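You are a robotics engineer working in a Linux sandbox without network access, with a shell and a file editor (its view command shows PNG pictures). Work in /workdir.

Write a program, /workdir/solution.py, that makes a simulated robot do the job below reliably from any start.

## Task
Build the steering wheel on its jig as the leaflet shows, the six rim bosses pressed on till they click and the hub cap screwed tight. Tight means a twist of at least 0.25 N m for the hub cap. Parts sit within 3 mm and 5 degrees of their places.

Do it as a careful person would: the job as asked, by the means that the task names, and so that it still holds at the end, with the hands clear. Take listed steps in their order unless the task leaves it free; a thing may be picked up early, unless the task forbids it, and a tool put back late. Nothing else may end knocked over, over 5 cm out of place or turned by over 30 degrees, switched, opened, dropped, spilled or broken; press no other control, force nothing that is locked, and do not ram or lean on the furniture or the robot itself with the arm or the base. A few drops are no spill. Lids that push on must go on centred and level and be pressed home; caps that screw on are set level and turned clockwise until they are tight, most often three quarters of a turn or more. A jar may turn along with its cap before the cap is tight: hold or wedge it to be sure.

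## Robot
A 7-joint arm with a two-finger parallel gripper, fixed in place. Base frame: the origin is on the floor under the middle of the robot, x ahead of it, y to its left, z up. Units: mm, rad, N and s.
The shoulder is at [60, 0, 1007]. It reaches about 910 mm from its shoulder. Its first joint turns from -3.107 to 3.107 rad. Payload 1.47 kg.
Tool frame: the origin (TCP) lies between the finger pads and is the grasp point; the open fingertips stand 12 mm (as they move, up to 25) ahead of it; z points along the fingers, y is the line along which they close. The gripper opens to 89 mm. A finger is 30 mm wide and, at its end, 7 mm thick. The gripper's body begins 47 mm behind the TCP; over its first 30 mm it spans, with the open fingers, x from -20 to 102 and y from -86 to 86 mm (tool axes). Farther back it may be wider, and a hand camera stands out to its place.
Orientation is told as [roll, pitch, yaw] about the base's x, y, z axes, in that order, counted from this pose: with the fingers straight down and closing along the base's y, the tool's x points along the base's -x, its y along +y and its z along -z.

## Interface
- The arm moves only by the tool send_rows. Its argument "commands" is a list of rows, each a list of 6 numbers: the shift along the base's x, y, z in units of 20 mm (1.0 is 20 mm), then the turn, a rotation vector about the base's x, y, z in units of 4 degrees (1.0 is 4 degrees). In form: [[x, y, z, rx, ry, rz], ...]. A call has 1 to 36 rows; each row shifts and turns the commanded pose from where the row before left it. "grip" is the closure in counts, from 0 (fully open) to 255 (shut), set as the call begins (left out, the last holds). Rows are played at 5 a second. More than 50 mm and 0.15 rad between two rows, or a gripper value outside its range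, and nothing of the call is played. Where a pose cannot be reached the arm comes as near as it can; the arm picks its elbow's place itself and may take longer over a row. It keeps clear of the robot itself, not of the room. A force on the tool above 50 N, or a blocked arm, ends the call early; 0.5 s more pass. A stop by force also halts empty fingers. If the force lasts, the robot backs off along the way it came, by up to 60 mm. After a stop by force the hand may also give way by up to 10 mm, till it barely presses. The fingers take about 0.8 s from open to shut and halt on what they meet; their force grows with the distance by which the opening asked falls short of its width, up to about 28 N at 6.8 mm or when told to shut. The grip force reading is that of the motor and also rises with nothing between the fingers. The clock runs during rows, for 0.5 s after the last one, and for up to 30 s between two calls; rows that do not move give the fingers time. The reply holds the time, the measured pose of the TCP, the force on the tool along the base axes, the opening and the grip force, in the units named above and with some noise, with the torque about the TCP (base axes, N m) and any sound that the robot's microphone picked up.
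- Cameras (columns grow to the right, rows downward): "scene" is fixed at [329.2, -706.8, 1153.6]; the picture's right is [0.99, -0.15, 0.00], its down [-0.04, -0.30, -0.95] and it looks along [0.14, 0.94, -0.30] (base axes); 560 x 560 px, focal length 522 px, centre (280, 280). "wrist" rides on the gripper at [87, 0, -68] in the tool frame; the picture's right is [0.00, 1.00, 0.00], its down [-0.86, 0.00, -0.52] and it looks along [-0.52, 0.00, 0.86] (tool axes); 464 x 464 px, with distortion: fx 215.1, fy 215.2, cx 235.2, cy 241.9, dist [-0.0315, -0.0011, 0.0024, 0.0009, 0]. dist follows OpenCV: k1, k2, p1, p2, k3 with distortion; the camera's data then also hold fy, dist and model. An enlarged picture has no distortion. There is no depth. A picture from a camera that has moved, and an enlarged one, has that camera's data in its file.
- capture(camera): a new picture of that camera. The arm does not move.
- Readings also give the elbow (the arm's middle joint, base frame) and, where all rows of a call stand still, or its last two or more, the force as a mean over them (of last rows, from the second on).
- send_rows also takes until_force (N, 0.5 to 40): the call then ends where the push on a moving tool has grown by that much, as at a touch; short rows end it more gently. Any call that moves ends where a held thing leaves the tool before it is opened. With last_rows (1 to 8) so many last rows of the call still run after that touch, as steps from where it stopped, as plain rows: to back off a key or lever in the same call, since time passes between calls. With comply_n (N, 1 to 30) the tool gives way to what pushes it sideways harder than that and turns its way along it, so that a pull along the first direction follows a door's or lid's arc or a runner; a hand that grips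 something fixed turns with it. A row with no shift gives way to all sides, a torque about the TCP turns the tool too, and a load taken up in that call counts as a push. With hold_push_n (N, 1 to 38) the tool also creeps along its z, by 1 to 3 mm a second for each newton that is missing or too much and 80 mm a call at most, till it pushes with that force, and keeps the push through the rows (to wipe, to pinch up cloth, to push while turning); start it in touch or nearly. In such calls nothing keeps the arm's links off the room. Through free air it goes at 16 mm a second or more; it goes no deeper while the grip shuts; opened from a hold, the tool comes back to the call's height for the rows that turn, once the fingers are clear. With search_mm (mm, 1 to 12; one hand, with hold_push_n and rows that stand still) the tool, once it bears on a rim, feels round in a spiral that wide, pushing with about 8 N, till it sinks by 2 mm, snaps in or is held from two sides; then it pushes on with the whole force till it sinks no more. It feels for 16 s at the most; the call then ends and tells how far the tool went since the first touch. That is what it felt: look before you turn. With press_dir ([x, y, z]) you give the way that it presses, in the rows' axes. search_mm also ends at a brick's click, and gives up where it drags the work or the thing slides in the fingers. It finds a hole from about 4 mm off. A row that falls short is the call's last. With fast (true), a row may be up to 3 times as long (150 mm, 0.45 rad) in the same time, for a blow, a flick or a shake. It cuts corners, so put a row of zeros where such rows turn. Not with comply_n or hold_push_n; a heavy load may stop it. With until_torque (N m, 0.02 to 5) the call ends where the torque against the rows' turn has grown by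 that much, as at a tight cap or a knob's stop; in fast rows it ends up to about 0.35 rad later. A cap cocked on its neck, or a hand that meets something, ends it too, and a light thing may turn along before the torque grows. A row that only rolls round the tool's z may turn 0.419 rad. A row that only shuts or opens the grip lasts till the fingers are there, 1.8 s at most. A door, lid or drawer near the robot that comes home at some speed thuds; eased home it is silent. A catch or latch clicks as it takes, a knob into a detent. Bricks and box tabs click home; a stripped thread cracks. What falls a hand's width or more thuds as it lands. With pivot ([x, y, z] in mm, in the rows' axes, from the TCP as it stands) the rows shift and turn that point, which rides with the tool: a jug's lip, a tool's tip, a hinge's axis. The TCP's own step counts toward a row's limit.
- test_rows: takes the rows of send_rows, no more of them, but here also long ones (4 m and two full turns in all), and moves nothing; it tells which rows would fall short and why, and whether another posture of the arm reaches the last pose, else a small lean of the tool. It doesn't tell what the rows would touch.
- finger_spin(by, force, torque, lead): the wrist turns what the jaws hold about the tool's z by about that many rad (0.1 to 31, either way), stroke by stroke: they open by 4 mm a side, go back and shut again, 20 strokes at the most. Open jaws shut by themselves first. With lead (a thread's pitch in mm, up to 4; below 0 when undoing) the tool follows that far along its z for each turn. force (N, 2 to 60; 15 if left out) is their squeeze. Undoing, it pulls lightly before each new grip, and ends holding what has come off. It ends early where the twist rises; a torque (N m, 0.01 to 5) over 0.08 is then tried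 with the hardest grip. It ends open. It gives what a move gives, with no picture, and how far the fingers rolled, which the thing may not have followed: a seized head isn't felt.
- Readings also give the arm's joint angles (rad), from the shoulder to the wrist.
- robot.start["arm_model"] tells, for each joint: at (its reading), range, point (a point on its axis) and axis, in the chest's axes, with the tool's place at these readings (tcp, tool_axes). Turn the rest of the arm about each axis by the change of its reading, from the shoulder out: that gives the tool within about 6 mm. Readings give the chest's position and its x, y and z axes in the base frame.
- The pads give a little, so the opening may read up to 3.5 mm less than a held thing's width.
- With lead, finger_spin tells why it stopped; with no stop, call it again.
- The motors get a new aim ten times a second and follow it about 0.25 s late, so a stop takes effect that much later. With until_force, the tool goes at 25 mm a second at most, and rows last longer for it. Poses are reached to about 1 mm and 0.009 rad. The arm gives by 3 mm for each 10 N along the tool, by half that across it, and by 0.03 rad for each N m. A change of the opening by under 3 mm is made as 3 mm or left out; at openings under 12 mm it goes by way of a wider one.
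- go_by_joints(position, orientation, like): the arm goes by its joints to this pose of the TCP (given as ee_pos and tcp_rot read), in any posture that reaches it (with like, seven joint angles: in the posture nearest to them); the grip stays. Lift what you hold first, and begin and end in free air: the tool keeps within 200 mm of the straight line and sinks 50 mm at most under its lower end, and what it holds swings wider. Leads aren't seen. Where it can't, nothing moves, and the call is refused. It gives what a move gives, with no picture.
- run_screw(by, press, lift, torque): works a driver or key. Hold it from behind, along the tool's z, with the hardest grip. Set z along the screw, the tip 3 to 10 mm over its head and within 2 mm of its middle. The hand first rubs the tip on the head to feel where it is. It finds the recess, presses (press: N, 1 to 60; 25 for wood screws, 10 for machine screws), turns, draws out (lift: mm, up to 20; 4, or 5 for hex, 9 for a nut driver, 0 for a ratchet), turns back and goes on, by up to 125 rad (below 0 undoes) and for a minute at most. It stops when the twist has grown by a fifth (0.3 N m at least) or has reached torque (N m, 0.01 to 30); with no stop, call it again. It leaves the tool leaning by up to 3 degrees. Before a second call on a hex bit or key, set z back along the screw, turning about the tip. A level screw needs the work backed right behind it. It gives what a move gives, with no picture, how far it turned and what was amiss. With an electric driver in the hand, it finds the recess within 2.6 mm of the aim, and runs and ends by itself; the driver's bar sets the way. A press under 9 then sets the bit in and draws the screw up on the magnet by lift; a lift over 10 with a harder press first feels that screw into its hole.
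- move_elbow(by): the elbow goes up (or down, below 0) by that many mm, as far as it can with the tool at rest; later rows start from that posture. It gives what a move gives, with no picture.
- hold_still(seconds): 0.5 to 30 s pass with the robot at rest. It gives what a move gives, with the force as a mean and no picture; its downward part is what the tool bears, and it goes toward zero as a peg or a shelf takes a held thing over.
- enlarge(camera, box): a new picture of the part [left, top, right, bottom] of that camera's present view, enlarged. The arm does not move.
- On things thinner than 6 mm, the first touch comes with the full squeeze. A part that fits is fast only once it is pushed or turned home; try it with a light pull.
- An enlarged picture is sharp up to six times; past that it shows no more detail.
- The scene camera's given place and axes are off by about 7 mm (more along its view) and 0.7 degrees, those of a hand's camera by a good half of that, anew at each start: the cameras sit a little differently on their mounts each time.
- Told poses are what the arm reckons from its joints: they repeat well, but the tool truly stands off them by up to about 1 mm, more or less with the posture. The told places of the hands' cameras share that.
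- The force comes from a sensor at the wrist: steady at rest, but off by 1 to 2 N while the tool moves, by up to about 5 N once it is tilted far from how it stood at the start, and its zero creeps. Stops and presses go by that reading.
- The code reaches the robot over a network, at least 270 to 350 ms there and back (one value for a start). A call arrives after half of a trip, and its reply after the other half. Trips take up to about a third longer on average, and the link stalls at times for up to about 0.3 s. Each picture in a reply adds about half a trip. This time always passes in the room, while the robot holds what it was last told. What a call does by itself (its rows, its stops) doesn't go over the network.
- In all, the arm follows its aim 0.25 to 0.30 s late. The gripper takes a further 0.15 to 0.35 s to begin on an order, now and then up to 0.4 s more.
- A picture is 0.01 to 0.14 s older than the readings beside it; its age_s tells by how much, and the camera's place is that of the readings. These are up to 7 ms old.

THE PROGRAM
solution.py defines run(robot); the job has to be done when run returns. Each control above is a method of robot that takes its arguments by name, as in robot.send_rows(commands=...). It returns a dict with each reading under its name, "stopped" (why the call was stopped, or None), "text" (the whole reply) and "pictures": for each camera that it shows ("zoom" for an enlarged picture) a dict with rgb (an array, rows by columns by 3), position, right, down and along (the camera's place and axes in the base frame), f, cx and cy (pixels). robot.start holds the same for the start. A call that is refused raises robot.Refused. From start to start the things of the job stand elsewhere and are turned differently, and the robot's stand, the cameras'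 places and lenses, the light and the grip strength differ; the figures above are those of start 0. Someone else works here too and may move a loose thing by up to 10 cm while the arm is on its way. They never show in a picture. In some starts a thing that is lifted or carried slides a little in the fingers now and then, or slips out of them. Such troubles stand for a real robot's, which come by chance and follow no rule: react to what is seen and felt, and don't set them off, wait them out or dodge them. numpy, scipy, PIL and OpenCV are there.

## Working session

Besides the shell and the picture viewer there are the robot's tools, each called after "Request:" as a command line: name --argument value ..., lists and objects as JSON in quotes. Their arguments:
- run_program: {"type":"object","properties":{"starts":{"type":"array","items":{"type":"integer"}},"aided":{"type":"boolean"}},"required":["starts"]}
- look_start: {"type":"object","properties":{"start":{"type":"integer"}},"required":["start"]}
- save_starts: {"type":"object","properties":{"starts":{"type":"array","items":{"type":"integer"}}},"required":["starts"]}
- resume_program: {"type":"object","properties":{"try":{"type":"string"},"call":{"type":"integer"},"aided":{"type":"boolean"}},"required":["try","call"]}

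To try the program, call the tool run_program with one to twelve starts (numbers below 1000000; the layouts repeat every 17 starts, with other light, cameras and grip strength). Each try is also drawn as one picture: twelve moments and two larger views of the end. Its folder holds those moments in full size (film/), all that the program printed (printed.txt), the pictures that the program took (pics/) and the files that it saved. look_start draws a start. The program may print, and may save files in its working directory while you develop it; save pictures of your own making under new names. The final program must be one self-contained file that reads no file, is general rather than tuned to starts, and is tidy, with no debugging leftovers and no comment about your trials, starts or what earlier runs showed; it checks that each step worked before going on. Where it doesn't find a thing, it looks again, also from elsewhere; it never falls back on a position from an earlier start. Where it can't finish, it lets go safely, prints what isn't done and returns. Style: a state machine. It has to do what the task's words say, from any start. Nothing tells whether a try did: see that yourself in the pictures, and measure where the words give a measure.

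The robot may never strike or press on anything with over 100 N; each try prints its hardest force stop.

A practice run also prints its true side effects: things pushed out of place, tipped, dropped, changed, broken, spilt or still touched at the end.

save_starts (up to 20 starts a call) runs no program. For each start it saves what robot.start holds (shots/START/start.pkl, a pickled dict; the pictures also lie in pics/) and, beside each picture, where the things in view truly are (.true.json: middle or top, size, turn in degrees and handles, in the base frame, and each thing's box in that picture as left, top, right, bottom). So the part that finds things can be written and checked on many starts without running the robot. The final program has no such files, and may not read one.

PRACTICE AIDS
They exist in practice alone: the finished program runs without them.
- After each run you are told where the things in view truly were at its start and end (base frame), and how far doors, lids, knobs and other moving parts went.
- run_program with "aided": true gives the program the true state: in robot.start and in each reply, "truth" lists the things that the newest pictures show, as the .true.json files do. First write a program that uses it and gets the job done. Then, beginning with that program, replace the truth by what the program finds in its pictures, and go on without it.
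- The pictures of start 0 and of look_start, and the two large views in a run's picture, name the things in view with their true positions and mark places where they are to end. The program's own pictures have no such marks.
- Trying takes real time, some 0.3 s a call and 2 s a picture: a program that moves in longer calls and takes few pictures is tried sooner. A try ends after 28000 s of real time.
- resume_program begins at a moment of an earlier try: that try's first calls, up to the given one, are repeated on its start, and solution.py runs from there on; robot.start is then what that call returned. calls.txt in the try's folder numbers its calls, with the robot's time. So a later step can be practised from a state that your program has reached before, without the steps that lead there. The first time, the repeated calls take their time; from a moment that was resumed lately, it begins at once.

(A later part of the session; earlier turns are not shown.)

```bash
        patches = cv2.morphologyEx(np.uint8(self.evidence(view, kind) > 0.3), cv2.MORPH_OPEN, np.ones((4, 4)))
        _, _, sizes, centres = cv2.connectedComponentsWithStats(cv2.morphologyEx(patches, cv2.MORPH_CLOSE, np.ones((15, 15))))
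        places = view.on_level(centres[1:], self.level + 20)
        areas = sizes[1:, cv2.CC_STAT_AREA] * (np.linalg.norm(places - view.camera[:3, 3], axis=1) / view.focal) ** 2
        return [place for area, place in sorted(zip(areas, places), key=lambda pair: -pair[0])
                if 150 < area < 9000 and (length(place - self.jig[:3, 3]) < 170 or self.surrounded(view, place, kind.size + 20))]
''')
sub("p6_plan.py", '''        """Whether the part lies where the handle of a spoke is still to come."""
        skin = apply(inverse(self.jig) @ part.pose, part.kind.shape.skin)
        for index in set(range(6)) - self.filled[SPOKE]:
            x, y, z = apply(yawed(-index * SIXTH), skin).T
            if ((x > 120) & (x < 176) & (abs(y) < 13) & (z > 14)).any():
                return True
        return False
''', '''        """Whether the part lies on the jig, or where the handle of a spoke is still to come."""
        skin = apply(inverse(self.jig) @ part.pose, part.kind.shape.skin)
        for seat in self.free_seats(SPOKE):
            x, y, z = apply(inverse(seat.pose), skin).T
            if ((x > 120) & (x < 176) & (abs(y) < 13) & (z > -4)).any():
                return True
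        return np.linalg.norm(skin[:, :2], axis=1).min() < 135
''')
sub("p6_plan.py", "points[points[:, 2] < self.level + 75]", "points[points[:, 2] < self.clear_height + 15]")
sub("p6_plan.py", '''        y = unit(np.cross(z, part.pose[:3, :3] @ (*polar(1.0, angle + PI / 2), 0)))
''', '''        on_edge = part.kind.round and lean(part.pose) > 1.0
        y = unit(np.cross(z, part.pose[:3, :3] @ (Z * np.sign(np.cos(angle)) if on_edge else (*polar(1.0, angle + PI / 2), 0))))
''')
sub("p6_plan.py", '''        for spare in (16, 8):
''', '''        width = min(site.width, np.ptp(between))
        for spare in (16, 8):
''')
sub("p6_plan.py", "lowest = min(apply(tool, hand_points(width))[:, 2].min() for width in (opening, round(site.width)))", "lowest = min(apply(tool, hand_points(gap))[:, 2].min() for gap in (opening, round(width)))")
sub("p6_plan.py", "tool @ pose(-Z * back), opening, cost + penalty)", "tool @ pose(-Z * back), width, opening, cost + penalty)")
sub("p6_plan.py", '''        """The grasps within reach that meet nothing else, from the least tilt away from the robot on."""
''', '''        """The grasps within reach that meet nothing else: square to a part that leans, then from the least tilt on."""
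''')
sub("p6_plan.py", '''        for tilt in tilts:
            ways = [outward, square] if tilt and abs(square - outward) > 0.05 else [outward]
            found = [grasp for way in ways for angle in site.angles
                     for grasp in self.grasps_at(part, site, angle, np.array([*polar(np.sin(tilt), way), -np.cos(tilt)]))]
''', '''        ways = [outward, square] if abs(square - outward) > 0.05 else [outward]
        fans = [[np.array([*polar(np.sin(tilt), way), -np.cos(tilt)]) for way in ways[:1 + bool(tilt)]] for tilt in tilts]
        if 0.05 < lean(part.pose) < 0.7:
            fans.insert(0, [-part.pose[:3, 2] * np.sign(part.pose[2, 2])])
        for fan in fans:
            found = [grasp for z in fan for angle in site.angles for grasp in self.grasps_at(part, site, angle, z)]
''')
sub("p6_plan.py", '''        for index in set(range(len(kind.seats))) - self.filled[kind]:
            for spin in np.arange(24 if kind.round else 1) * PI / 12:
                seat = kind.seats[index] @ yawed(spin)
                tool = self.jig @ seat @ inverse(held)
                if reachable(tool) and lean(tool) < 0.3 and tool[2, 2] < 0:
                    seats.append(Seat(index, seat, abs(station_of(tool)[3])))
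''', '''        for seat, spin in product(self.free_seats(kind), np.arange(24 if kind.round else 1) * PI / 12):
            tool = self.jig @ seat.pose @ yawed(spin) @ inverse(held)
            if reachable(tool) and lean(tool) < 0.3 and tool[2, 2] < 0:
                seats.append(Seat(kind, seat.index, seat.pose @ yawed(spin), abs(station_of(tool)[3])))
''')
sub("p6_plan.py", "inverse(grasp.tool) @ part.pose, grasp.site.width)", "inverse(grasp.tool) @ part.pose, grasp.width)")
sub("p6_plan.py", "station[2] += max(self.level + TRAVEL_HEIGHT - apply", "station[2] += max(self.clear_height - apply")
E
python /tmp/e.py
cat > p7_machine.py <<'E'


# ---------------------------------------------------------------- the state machine

class State(Enum):
    FIND_JIG = auto()
    CALIBRATE = auto()
    SURVEY = auto()
    SEEK = auto()
    CHOOSE = auto()
    LOOK = auto()
    GRIP = auto()
    CARRY = auto()
    PARK = auto()
    INSERT = auto()
    TIGHTEN = auto()
    CHECK = auto()
    PRESS = auto()
    INSPECT = auto()
    RECOVER = auto()
    GIVE_UP = auto()
    DONE = auto()


PINCH = Z * 17.0        # where the pads hold a part, in the tool frame
SLIDES = [pose((x, 0, z)) @ turned_about(PINCH, Y * turn)
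          for turn in (0, 0.15, -0.15, 0.35, -0.35) for x, z in ((0, 0), (0, 6), (6, 0), (-6, 0))][1:]
STATIONS = ([(turn, 450, 310, 0.4) for turn in (0, 0.45, 0.9, -0.45, -0.9)]     # turn from the jig, radius, height, pitch
            + [(turn, 350, 260, 0.0) for turn in (-1.3, -0.8, 0, 0.8, 1.3)]
            + [(turn, 520, 260, 0.65) for turn in (0.9, 0.5, -0.5, -0.9)])
MOST_SETBACKS = 60


class Builder:
    def __init__(self, robot):
        self.arm, self.bench = Arm(robot), Bench()
        self.calibrated = False
        self.part = self.grasp = self.held = self.seat = None   # the part in work; 'held' is its pose in the tool frame
        self.fetching = False                                   # it is only being brought to a better place
        self.stations, self.suspects, self.examined = [], [], []
        self.thorough_surveys = 0                               # since a part was last found
        self.failed = None
        self.setbacks = self.retries = self.misses = 0          # in all, with this grip, and since a part last went home
        self.remarks = []

    def run(self, state=State.FIND_JIG):
        while state is not State.DONE:
            try:
                state = getattr(self, state.name.lower())()
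            except Setback as setback:
                print(f"{state.name}: {setback}")
                if state is State.GIVE_UP:
                    break
                self.setbacks += 1
                self.failed, state = state, State.RECOVER if self.setbacks <= MOST_SETBACKS else State.GIVE_UP
        self.report()

    def report(self):
        for kind in KINDS:
            missing = len(self.bench.free_seats(kind))
            print(f"{kind.name}: " + (f"NOT DONE, {missing} of {len(kind.seats)} not fitted" if missing else "done"))
        for remark in self.remarks:
            print(remark)

    # ---- helpers

    @property
    def kind(self):
        return self.part.kind

    @property
    def held_part(self):
        return Part(self.kind, self.arm.tool @ self.held)

    @property
    def holding(self):
        return self.held is not None and self.arm.opening > 0.5 * self.grasp.width

    def travel(self, tool, opening=None):
        points = hand_points(round(max(self.arm.opening, opening or 0)))
        if self.held is not None:
            points = np.vstack([points, apply(self.held, self.kind.shape.hull)])
        self.arm.move(*self.bench.route(self.arm.aim, tool, points), opening=opening)

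    def viewpoints(self, place, distance, turns, least_pitch):
        """Tool poses from which the camera looks at this place from several sides, as far as the arm reaches them."""
        for turn in turns:
            tools = [from_station(azimuth_of(place), radius_of(place), place[2], turn, pitch=pitch)
                     @ pose(-apply(self.arm.mount, Z * distance)) for pitch in np.arange(least_pitch, 1.2, 0.2)]
            yield from islice((tool for tool in tools if reachable(tool) and self.bench.hand_room(tool, FULLY_OPEN) > 10), 1)

    def begin_survey(self, trouble=None):
        """Lists the places to look from. After trouble the survey starts there, and is thorough."""
        bench = self.bench
        self.stations = [from_station(azimuth_of(bench.jig[:3, 3]) + turn, radius, bench.level + height, pitch=pitch)
                         for turn, radius, height, pitch in STATIONS]
        self.examined = []
        if trouble is not None:
            self.thorough_surveys += 1
            self.stations.sort(key=lambda tool: length(tool[:3, 3] - trouble))
            self.stations[:0] = self.viewpoints(trouble * (1, 1, 0) + Z * bench.level, 330, (0.0, 0.8, -0.8), 0.3)
        return State.SURVEY

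    def refit(self, view, part):
        """The part as the view shows it, shifted and turned on its level, and the support for that."""
        frame, support = locate([view], part.kind, [part.pose], pose(part.middle), LYING, self.bench.covers(but=part))
        if part.kind is BOSS:
            frame = frame @ yawed(azimuth_of(frame[:3, 3]) - heading(frame))
        return Part(part.kind, frame), support

    def scan(self, view):
        """Notes the parts that lie flat on the bench and aren't known yet; each is proved in an enlarged picture."""
        bench = self.bench
        found = [(score, Part(kind, frame)) for kind in KINDS if bench.unaccounted(kind)
                 for score, frame in kind.pattern.spot(view, bench.level, 0.65)]
        found = [part for _, part in sorted(found, key=lambda pair: -pair[0]) if bench.could_lie(part, view)]
        while found:
            rivals = [part for part in found if length(part.middle - found[0].middle) < 0.6 * found[0].kind.size]
            close = self.arm.look(padded(np.vstack([part.hull for part in rivals[:4]]), 10))
            best, support = None, 0.0
            for part in rivals[:4]:
                if support < GOOD_FIT:
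                    best, support = max((best, support), self.refit(close, part), key=lambda pair: pair[1])
            if support > (GOOD_FIT if self.thorough_surveys else FAIR_FIT + 0.05):
                bench.loose.append(best)
                bench.ground.append(best.hull)
            found = [part for part in found if part not in rivals and bench.could_lie(part, view)]

    def jig_as_seen(self, view, place, covers=()):
        """The jig's pose as this view shows it near that place."""
        bench = self.bench
        jig, support = refine([view], bench.wheel, bench.jig, pose(place), IN_PLACE, FINE[1:], covers)
        return jig if support > 0.35 else bench.jig

    def sits(self, view, seat, proud=0.0):
        """Whether the view shows a part on this seat."""
        bench, kind = self.bench, seat.kind
        expected = bench.on_seat(seat)
        jig = self.jig_as_seen(view, expected.middle, [(kind.shape, expected.pose, 0.0)] * (seat not in bench.filled))
        expected.pose = shifted(jig @ seat.pose, Z * proud)
        others = [(other.kind.shape, jig @ other.pose, 0.0) for other in bench.filled if other is not seat]
        frame, support = locate([view], kind, [expected.pose], pose(expected.middle), LYING, [(JIG, jig, 0.0), *others])
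        return support > FAIR_FIT and expected.apart(frame) < 2.5

    def sense_hold(self, view=None):
        """Measures anew how the part lies in the hand, and tells whether it was seen there."""
        if not self.holding:
            raise Setback(f"the {self.kind.name} has slipped out of the hand")
        view = view or self.arm.look(padded(self.held_part.hull, 10))
        holds = [self.held, self.grasp.squared(self.held)] + [slide @ self.held for slide in SLIDES]
        frame, support = locate([view], self.kind, [view.tool @ held for held in holds], view.tool @ pose(PINCH), IN_HAND)
        if support > FAIR_FIT:
            self.held = inverse(view.tool) @ frame
        return support > FAIR_FIT

    def lower(self, target, force):
        """Lowers the held part by feel, also past touches that it slides off; gives how far it stays short."""
        arm = self.arm
        for _ in range(4):
            before = arm.tool[2, 3]
            touched = arm.feel(shifted(target, -Z * 3), force, pace=1.5)["stopped"]
            gap = arm.tool[2, 3] - target[2, 3]
            if not touched or gap < 1 or before - arm.tool[2, 3] < 0.7:
                break
        return gap

    def let_go(self):
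        self.arm.grip(self.grasp.width + 14)
        self.part, self.held = self.held_part, None
        self.arm.move(self.arm.aim @ pose(-Z * 12), self.arm.aim @ pose(-Z * HOVER))

    def note_fitted(self):
        """Takes the seat as filled; a finished step of the leaflet is looked over."""
        self.bench.set_filled(self.bench.filled + [self.seat])
        self.misses = 0
        return State.CHOOSE if self.bench.free_seats(self.seat.kind) else State.INSPECT

    # ---- states

    def find_jig(self):
        """Finds the jig in the fixed camera's picture, or else by looking round, and then from above."""
        arm, bench = self.arm, self.bench
        scene = View(arm.call("capture", camera="scene")["pictures"]["scene"])
        rough = [frame for _, frame in JIG_PATTERN.spot(scene, BENCH_GUESS)[:1]]
        azimuths = [azimuth_of(frame[:3, 3]) for frame in rough]
        for azimuth in azimuths + [azimuth_of(arm.tool[:3, 3]) + turn for turn in (0, 0.6, -0.6, 1.2, -1.2)]:
            arm.swing_to(from_station(azimuth, 400, BENCH_GUESS + 300, pitch=0.3))
            found = JIG_PATTERN.spot(arm.look(), BENCH_GUESS, 0.7)
            if found:
                bench.jig = found[0][1]
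                for _, leaflet in LEAFLET_PATTERN.spot(scene, BENCH_GUESS)[:len(rough)]:
                    bench.leaflet = shifted(leaflet, (bench.jig - rough[0])[:3, 3])
                return State.CALIBRATE
        print("The jig is not to be seen.")
        return State.GIVE_UP

    def calibrate(self):
        """Fits the jig and the camera's true place to views from all sides; a light touch gives the height."""
        arm, bench = self.arm, self.bench
        views = []
        for twist in (2.4, 1.2, 0.0, -1.2, -2.4):
            self.travel(pointing_down(bench.jig[:3, 3] + Z * 140, twist) @ pose(X * 15), FULLY_OPEN)
            views.append(arm.look(apply(bench.jig, JIG.hull)))

        def adjust(height_spread, reaches):
            jig, correction = bench.jig, arm.correction
            sights = [Sight(view, JIG, lambda x, told=view.told: inverse(told @ correction @ pose(x[4:7], x[7:]))
                            @ jig @ pose(x[:3], Z * x[3]), [view.hand]) for view in views]
            x = fit(sights, (15, 15, height_spread, 0.1, 6, 6, 6, 0.012, 0.012, 0.012), reaches)
            bench.jig, arm.correction = jig @ pose(x[:3], Z * x[3]), correction @ pose(x[4:7], x[7:])
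            for view in views:
                view.camera = view.told @ arm.correction
            return min(sight.support(x) for sight in sights)

        adjust(10, (14, 10, 7, 5, 3))
        if adjust(10, FINE) < POOR_FIT:
            raise Setback("the jig doesn't match its pictures")
        spot = min(apply(bench.jig, ring(100, PLATE_TOP, 6, SIXTH / 2)), key=radius_of)
        touch = pointing_down(spot + Z * fingertip(0), 0.0)
        self.travel(shifted(touch, Z * 60), 0)
        arm.move(shifted(touch, Z * 25))
        if not arm.feel(shifted(touch, -Z * 25), 5, pace=2.5)["stopped"]:
            raise Setback("the jig's plate wasn't felt")
        bench.jig = shifted(bench.jig, Z * (arm.tool[2, 3] - touch[2, 3]))
        adjust(1e-3, COARSE)
        if adjust(1e-3, FINE) < FAIR_FIT:
            raise Setback("the jig's height doesn't match its pictures")
        bench.ground.append(apply(bench.jig, JIG.hull))
        self.travel(from_station(azimuth_of(bench.jig[:3, 3]), 420, bench.level + 300, pitch=0.85), FULLY_OPEN)
        for _, leaflet in LEAFLET_PATTERN.spot(arm.look(), bench.level, 0.6)[:1]:
            bench.leaflet = leaflet
        self.calibrated = True
        return self.begin_survey()

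    def survey(self):
        """Looks over the bench from one place after another, till all parts are accounted for."""
        bench = self.bench
        if self.stations and any(map(bench.unaccounted, KINDS)):
            self.travel(self.stations.pop(0), FULLY_OPEN)
            view = self.arm.look()
            self.scan(view)
            self.suspects = [(kind, place) for kind in KINDS if self.thorough_surveys and bench.unaccounted(kind)
                             for place in bench.suspects(view, kind)]
            return State.SEEK if self.suspects else State.SURVEY
        if bench.due() is None or any(part.kind is bench.due() for part in bench.loose):
            self.thorough_surveys = 0
            return State.CHOOSE
        if self.thorough_surveys < 2:
            return self.begin_survey(bench.jig[:3, 3])
        print(f"No further {bench.due().name} is to be found.")
        return State.GIVE_UP

    def seek(self):
        """Looks from several sides at a place where a missing part may lie in any pose."""
        bench = self.bench
        if not self.suspects:
            return State.SURVEY
        kind, place = self.suspects.pop(0)
        if (not bench.unaccounted(kind) or any(length(part.middle - place) < 0.6 * part.kind.size for part in bench.loose)
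                or any(other is kind and length(spot - place) < 15 for other, spot in self.examined)):
            return State.SEEK
        self.examined.append((kind, place))
        views = []
        for tool in self.viewpoints(place, 120 + kind.size, (-2.0, 0.0, 2.0), 0.0):
            self.travel(tool, FULLY_OPEN)
            views.append(self.arm.look(padded(place[None], 1.3 * kind.size + 25)))
        if len(views) < 2:
            return State.SEEK
        part, support = bench.find_anyhow(views, kind, place)
        if support < FAIR_FIT:
            return State.SEEK
        self.part, self.seat = part, bench.seat_under(part)
        if self.seat and kind is not CAP:
            self.thorough_surveys = 0
            return State.PRESS if kind is BOSS else self.note_fitted()
        bench.loose.append(part)
        return State.SEEK

    def choose(self):
        """Picks the next part and its grasp: one that can be fitted at once, or else one to be brought nearer."""
        bench, kind = self.bench, self.bench.due()
        if kind is None:
            return State.DONE
        parts = [part for part in bench.loose if part.kind is kind]
        if not parts:
            return self.begin_survey(bench.jig[:3, 3])
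        blocking = [part for part in bench.loose if bench.in_the_way(part)]
        for candidates, self.fetching in (([p for p in blocking if p in parts], False), (blocking, True),
                                          (parts, False), (parts, True)):
            plan = bench.fetching_grasp if self.fetching else bench.fitting_grasp
            grasp = min(filter(None, map(plan, candidates)), key=lambda grasp: grasp.cost, default=None)
            if grasp:
                self.part, self.grasp, self.retries = grasp.part, grasp, 0
                return State.LOOK
        print(f"No {kind.name} can be gripped.")
        return State.GIVE_UP

    def look(self):
        """Measures the chosen part from close by."""
        bench, grasp, part = self.bench, self.grasp, self.part
        self.travel(grasp.hover, FULLY_OPEN)
        seen, support = self.refit(self.arm.look(padded(part.hull, 10)), part)
        if support < FAIR_FIT:
            raise Setback(f"the {self.kind.name} isn't where it was")
        change = np.linalg.norm(seen.hull - part.hull, axis=1).max()
        grasp.tool = seen.pose @ inverse(part.pose) @ grasp.tool
        part.pose = seen.pose
        fits = change < 8 and reachable(grasp.tool, 2) and bench.hand_room(grasp.tool, grasp.opening, part) > 1.5
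        return State.GRIP if fits else State.CHOOSE

    def grip(self):
        """Goes down round the part by feel, if it still lies there, closes and lifts."""
        arm, grasp, part, name = self.arm, self.grasp, self.part, self.kind.name
        arm.move(grasp.tool @ pose(-Z * 30), opening=grasp.opening, pace=14)
        seen, support = self.refit(arm.look(padded(part.hull, 10)), part)
        if support < POOR_FIT or length(seen.middle - part.middle) > 4:
            raise Setback(f"the {name} has been moved")
        if arm.feel(grasp.tool, 6)["stopped"] and length((arm.tool - grasp.tool)[:3, 3]) > 2.5:
            raise Setback(f"the fingers met something on their way to the {name}")
        held = inverse(arm.tool) @ part.pose
        arm.grip(0)
        if abs(arm.opening - grasp.width) > 4:
            raise Setback(f"the fingers closed to {arm.opening:.0f} mm, which is not on the {name}")
        self.held = held
        self.bench.loose.remove(part)
        self.seat = self.bench.seat_under(part)
        if self.seat and self.kind is CAP:
            return State.TIGHTEN
        arm.move(shifted(arm.aim, Z * 8), shifted(arm.aim, Z * 32), pace=12)
        return State.CARRY

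    def carry(self):
        """Checks the hold and takes the part to above its seat."""
        bench = self.bench
        if not self.sense_hold() or self.fetching:
            return State.PARK
        self.seat = bench.seat_for(self.kind, self.held, self.grasp.width)
        if self.seat is None:
            return State.PARK
        goal = bench.on_seat(self.seat).pose
        self.travel(shifted(goal, Z * (bench.clear_height - goal[2, 3])) @ inverse(self.held))
        return State.INSERT

    def park(self):
        """Sets the held part down on a free place."""
        arm, bench, kind = self.arm, self.bench, self.kind
        place = bench.parking_place(self.held_part, self.held, round(self.grasp.width + 14))
        if place is None:
            raise Setback(f"there is no room to set the {kind.name} down")
        self.travel(shifted(place, Z * 32) @ inverse(self.held))
        self.sense_hold()
        arm.move(shifted(place, Z * 28) @ inverse(self.held))
        self.lower(place @ inverse(self.held), 6)
        self.let_go()
        arm.grip(FULLY_OPEN)
        parked = Part(kind, place)
        parked, support = self.refit(arm.look(padded(parked.hull, 12)), parked)
        if support < FAIR_FIT:
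            raise Setback(f"the {kind.name} isn't seen where it was set down")
        bench.loose.append(parked)
        return State.CHOOSE

    def insert(self):
        """Lines the part up with its seat, as seen in one picture with it, and lowers it by feel."""
        arm, kind, seated = self.arm, self.kind, self.bench.on_seat(self.seat)
        arm.heard = ""
        aside = (*polar(0.8 * (self.misses > 1), 2.4 * self.misses), 0)
        for count in range(4):
            view = arm.look(padded(np.vstack([self.held_part.hull, seated.hull]), max(40 - kind.size / 2, 10)))
            before = self.held_part
            if not self.sense_hold(view):
                raise Setback(f"the {kind.name} isn't seen in the hand")
            if self.held_part.apart(before.pose) > 4:
                raise Setback(f"the {kind.name} has slid in the hand")
            jig = self.jig_as_seen(view, seated.middle, [(kind.shape, self.held_part.pose, 1.5)])
            above = shifted(jig @ self.seat.pose, Z * (kind.entry + 4) + aside)
            if kind.round:
                above = above @ yawed(heading(inverse(above) @ self.held_part.pose))
            miss = self.held_part.apart(above, (1, 1, 0.4))
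            target = above @ inverse(self.held)
            arm.move(target, pace=5, until_force=8)
            if count and miss < 1.5:
                break
        gap = self.lower(shifted(target, -Z * (kind.entry + 4 - kind.proud)), 10)
        if not self.holding or gap > 2.5:
            self.misses += 1
            raise Setback(f"the {kind.name} stays {gap:.1f} mm over its seat")
        if kind is CAP:
            return State.TIGHTEN
        self.let_go()
        return State.CHECK

    def tighten(self):
        """Screws the cap on till the twist stops the wrist."""
        arm = self.arm
        for _ in range(4):
            stopped = arm.call("finger_spin", by=31.0, force=28, torque=0.4, lead=1.75)["stopped"]
            if stopped:
                break
        arm.aim = arm.tool
        self.let_go()
        arm.move(pointing_down(arm.aim[:3, 3], 0.0))
        if "torque" not in str(stopped):
            raise Setback(f"the cap didn't come tight: {stopped}")
        return State.CHECK

    def check(self):
        """Proves in a picture that the part sits on its seat."""
        arm, kind = self.arm, self.kind
        unpressed = kind is BOSS and "snap" not in arm.heard
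        arm.grip(FULLY_OPEN)
        if not self.sits(arm.look(padded(self.bench.on_seat(self.seat).hull, 20)), self.seat, kind.proud * unpressed):
            raise Setback(f"the {kind.name} isn't seen on its seat")
        return State.PRESS if unpressed else self.note_fitted()

    def press(self):
        """Presses the boss home with the closed fingertips."""
        arm, boss = self.arm, self.bench.on_seat(self.seat)
        top = boss.middle * (1, 1, 0) + Z * (boss.hull[:, 2].max() + fingertip(0))
        touch = pointing_down(top, station_of(arm.aim)[3])
        self.travel(shifted(touch, Z * 30), 0)
        arm.heard = ""
        for _ in range(3):
            arm.move(shifted(touch, Z * 10), pace=10)
            arm.feel(shifted(touch, -Z * 4), 4, pace=2)
            arm.push_down(44, lambda: "snap" in arm.heard)
            arm.back_off(Z * 30)
            if "snap" in arm.heard:
                break
        else:
            self.remarks.append(f"NOT SURE: no click was heard from rim boss {self.seat.index + 1}")
        return self.note_fitted()

    def inspect(self):
        """Looks over the parts of a finished step, from further sides where one isn't seen on its seat."""
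        bench, kind = self.bench, self.seat.kind
        doubtful = [seat for seat in bench.filled if seat.kind is kind]
        for tool in self.viewpoints(bench.jig[:3, 3] + Z * 30, 280, (0.0, 1.5, -1.5), 0.1):
            if doubtful:
                self.travel(tool, FULLY_OPEN)
                doubtful = [seat for seat in doubtful if not self.sits(self.arm.look(padded(bench.on_seat(seat).hull, 25)), seat)]
        if doubtful:
            self.part = bench.on_seat(doubtful[0])
            bench.set_filled([seat for seat in bench.filled if seat not in doubtful])
            raise Setback(f"a {kind.name} is no longer seen on its seat")
        return State.CHOOSE

    def recover(self):
        """Lifts clear, then tries again with a part that is still held, or looks anew where things went wrong."""
        arm, bench = self.arm, self.bench
        if not self.calibrated:
            arm.back_off(Z * 80)
            return State.FIND_JIG
        if self.holding:
            arm.back_off(Z * max(bench.clear_height - self.held_part.hull[:, 2].min(), 5))
            self.retries += 1
            return State.CARRY if self.retries < 3 else State.PARK if self.retries < 6 else State.GIVE_UP
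        if self.held is not None:
            self.part, self.held = self.held_part, None
        arm.grip(max(arm.opening + 10, self.grasp.opening if self.grasp else 0))
        arm.back_off(-arm.tool[:3, 2] * 40)
        if self.failed in (State.SURVEY, State.SEEK):
            return self.failed
        if self.part is None:
            return State.CHOOSE
        bench.forget_near(self.part.middle)
        return self.begin_survey(self.part.middle)

    def give_up(self):
        """Sets down what is held and takes the hand away."""
        arm = self.arm
        if self.holding:
            arm.feel(shifted(arm.aim, Z * (self.bench.level - self.held_part.hull[:, 2].min() - 5)), 5)
        arm.grip(arm.opening + 14)
        arm.back_off(-arm.tool[:3, 2] * 80)
        return State.DONE


def run(robot):
    Builder(robot).run()
E
cat > /tmp/e.py <<'E'
from ed import sub
sub("p6_plan.py", '''    def forget_near(self, place):''', '''    def find_anyhow(self, views, kind, place):
        """The part that best explains the views of this place, in whatever pose, and the support for it."""
        charts = [cv2.GaussianBlur(np.float32(self.evidence(view, kind)), (0, 0), 4) for view in views]
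        best = (None, 0.0)
        for frame in rough_poses(views, charts, kind, place, self.level)[:8]:
            if best[1] < GOOD_FIT:
                frame, support = locate(views, kind, [frame], pose(apply(frame, kind.middle)), ANYHOW, self.covers())
                if support > best[1] and self.room(apply(frame, kind.middle)[None]) > -2:
                    best = (Part(kind, frame), support)
        return best

    def forget_near(self, place):''')
sub("p6_plan.py", "@dataclass\nclass Seat:", "@dataclass(eq=False)\nclass Seat:")
sub("p9_debug.py", '"recover", "check"):', '"recover", "check", "inspect"):')
open("p9_debug.py", "a").write('''

_lower0, _find0 = Builder.lower, Bench.find_anyhow


def _lower(self, *a):
    gap = _lower0(self, *a)
    print(f"   gap {gap:.1f}")
    return gap


def _find(self, views, kind, place):
    import gzip
    for v in views:
        v.__dict__.pop("classes", None)
    sm = [v.smooth for v in views]
    for v in views:
        v.smooth = None
    with gzip.open(f"seek{_N['call']:04d}.pk", "wb", 1) as f:
        _P(f).dump((self, views, kind, place))
    for v, s in zip(views, sm):
        v.smooth = s
    part, support = _find0(self, views, kind, place)
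    print(f"SEEK {kind.name} at {place} call {_N['call']} support {support:.2f}", "" if part is None else f"middle {part.middle} up {part.pose[2, 2]:.2f} low {part.hull[:, 2].min() - self.level:.1f} rjig {length((part.middle - self.jig[:3, 3])[:2]):.0f}")
    return part, support


Builder.lower, Bench.find_anyhow = _lower, _find
''')
E
python /tmp/e.py; ./build.sh; cat dry.py | head -50
```

```text
1702 /workdir/solution.py
import sys,time,json,pickle; sys.path.insert(0,'/workdir/dev')
for f in ('p0_head','p1_shape','p2_models','p3_view','p4_kinds','p5_arm','p6_plan'): exec(open(f'/workdir/dev/{f}.py').read())
np.set_printoptions(suppress=True,precision=2)
def layout(i):
    s=pickle.load(open(f'/workdir/shots/{i}/start.pkl','rb')); B=Bench()
    vs,vw=View(s['pictures']['scene']),View(s['pictures']['wrist'])
    Js=JIG_PATTERN.spot(vs,740)[0][1]; Jw=JIG_PATTERN.spot(vw,740,0.5); B.jig=Jw[0][1] if Jw else shifted(Js,(-12,-12,0))
    Lw=LEAFLET_PATTERN.spot(vw,740); B.leaflet=Lw[0][1] if Lw else shifted(LEAFLET_PATTERN.spot(vs,740)[0][1],1.5*(B.jig-Js)[:3,3])
    for cam in ('scene','wrist'):
        for t in json.load(open(f'/workdir/shots/{i}/pics/000_{cam}.true.json'))['things']:
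            k={'wheel spoke':SPOKE,'rim segment':SEGMENT,'rim boss':BOSS,'hub cap':CAP}.get(t['name'])
            if not k: continue
            yaw=np.radians(t.get('yaw',0))
            if k is BOSS: yaw=azimuth_of(t['centre'])
            P=Part(k,pose((*t['centre'][:2],740),Z*yaw)@pose(-X*{SPOKE:96,SEGMENT:103.7}.get(k,0)))
            if all(length(P.middle-q.middle)>10 for q in B.loose): B.loose.append(P)
    B.ground=[p.hull for p in B.loose]+[apply(B.jig,JIG.hull)]
    return B
SEGOFF=0
if __name__=='__main__':
  for i in map(int,sys.argv[1:]):
    B=layout(i); t0=time.time(); log=[]; here=from_station(azimuth_of(B.jig[:3,3]),450,1000)
    while B.due():
        k=B.due(); parts=[p for p in B.loose if p.kind is k]
        if not parts:
            B.filled[k]=set(range(6)); continue
        way=[p for p in B.loose if B.in_the_way(p) and p.kind is not k]
        if way: parts=way; k=way[0].kind; log.append('WAY')
        G=[] if way else [g for g in map(B.fitting_grasp,parts) if g]
        if G:
            g=min(G,key=lambda g:g.cost); held=inverse(g.tool)@g.part.pose; B.loose.remove(g.part); seat=B.seat_for(k,held,g.site.width)
            end=B.jig@seat.pose@inverse(held)
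            n=len(B.route(here,g.hover,hand_points(89)))+len(B.route(g.tool,end,np.vstack([hand_points(30),apply(held,k.shape.hull)])))
            B.fill(k,seat); here=end; log.append(f'{k.name[4] if k is not SPOKE else "S"}{n}')
        else:
            G=[g for g in map(B.fetching_grasp,parts) if g]
            if not G: log.append(f'NO GRASP {k.name} '+str([round(radius_of(p.middle)) for p in parts])); B.loose=[p for p in B.loose if p.kind is not k]; continue
            g=min(G,key=lambda g:g.cost); held=inverse(g.tool)@g.part.pose; B.loose.remove(g.part)
            P=B.parking_place(g.part,held,g.opening); st=station_of(g.tool)
            c=apply(inverse(held),(0,0,20))
            log.append(f'[{k.name} r{radius_of(g.part.middle):.0f} tilt{np.degrees(lean(g.tool)):.0f} roll{np.degrees(np.arcsin(g.tool[2,1])):.0f} tw{st[3]:.1f} at{c.round()} op{g.opening}'+(' NO PARK]' if P is None else f' ->r{radius_of(Part(k,P).middle):.0f}]'))
            if P is not None:
                B.route(here,g.hover,hand_points(89)); B.route(g.tool,P@inverse(held),np.vstack([hand_points(30),apply(held,k.shape.hull)])); B.loose.append(Part(k,P))
    print(i,'%.1fs'%(time.time()-t0),' '.join(log))Traceback (most recent call last):
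  File "/tmp/e.py", line 1, in <module>
    from ed import sub
ModuleNotFoundError: No module named 'ed'
Traceback (most recent call last):
  File "/tmp/e.py", line 1, in <module>
    from ed import sub
ModuleNotFoundError: No module named 'ed'
```

```bash
ls -t /tmp/bash_jobs.*/ | head -3; d=/tmp/bash_jobs.$UID; for j in $(ls -t $d | head -3); do ls -la $d/$j; done
```

```text
525723436ab9
total 20
drwx------ 2 agent agent 4096 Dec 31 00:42 .
drwx------ 3 agent agent 4096 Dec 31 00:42 ..
-rw-r--r-- 1 agent agent    5 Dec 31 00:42 pid
-rw-r--r-- 1 agent agent    0 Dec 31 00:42 stderr
-rw-r--r-- 1 agent agent   13 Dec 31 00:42 stdout
-rw-r--r-- 1 agent agent  312 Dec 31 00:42 waiter
```

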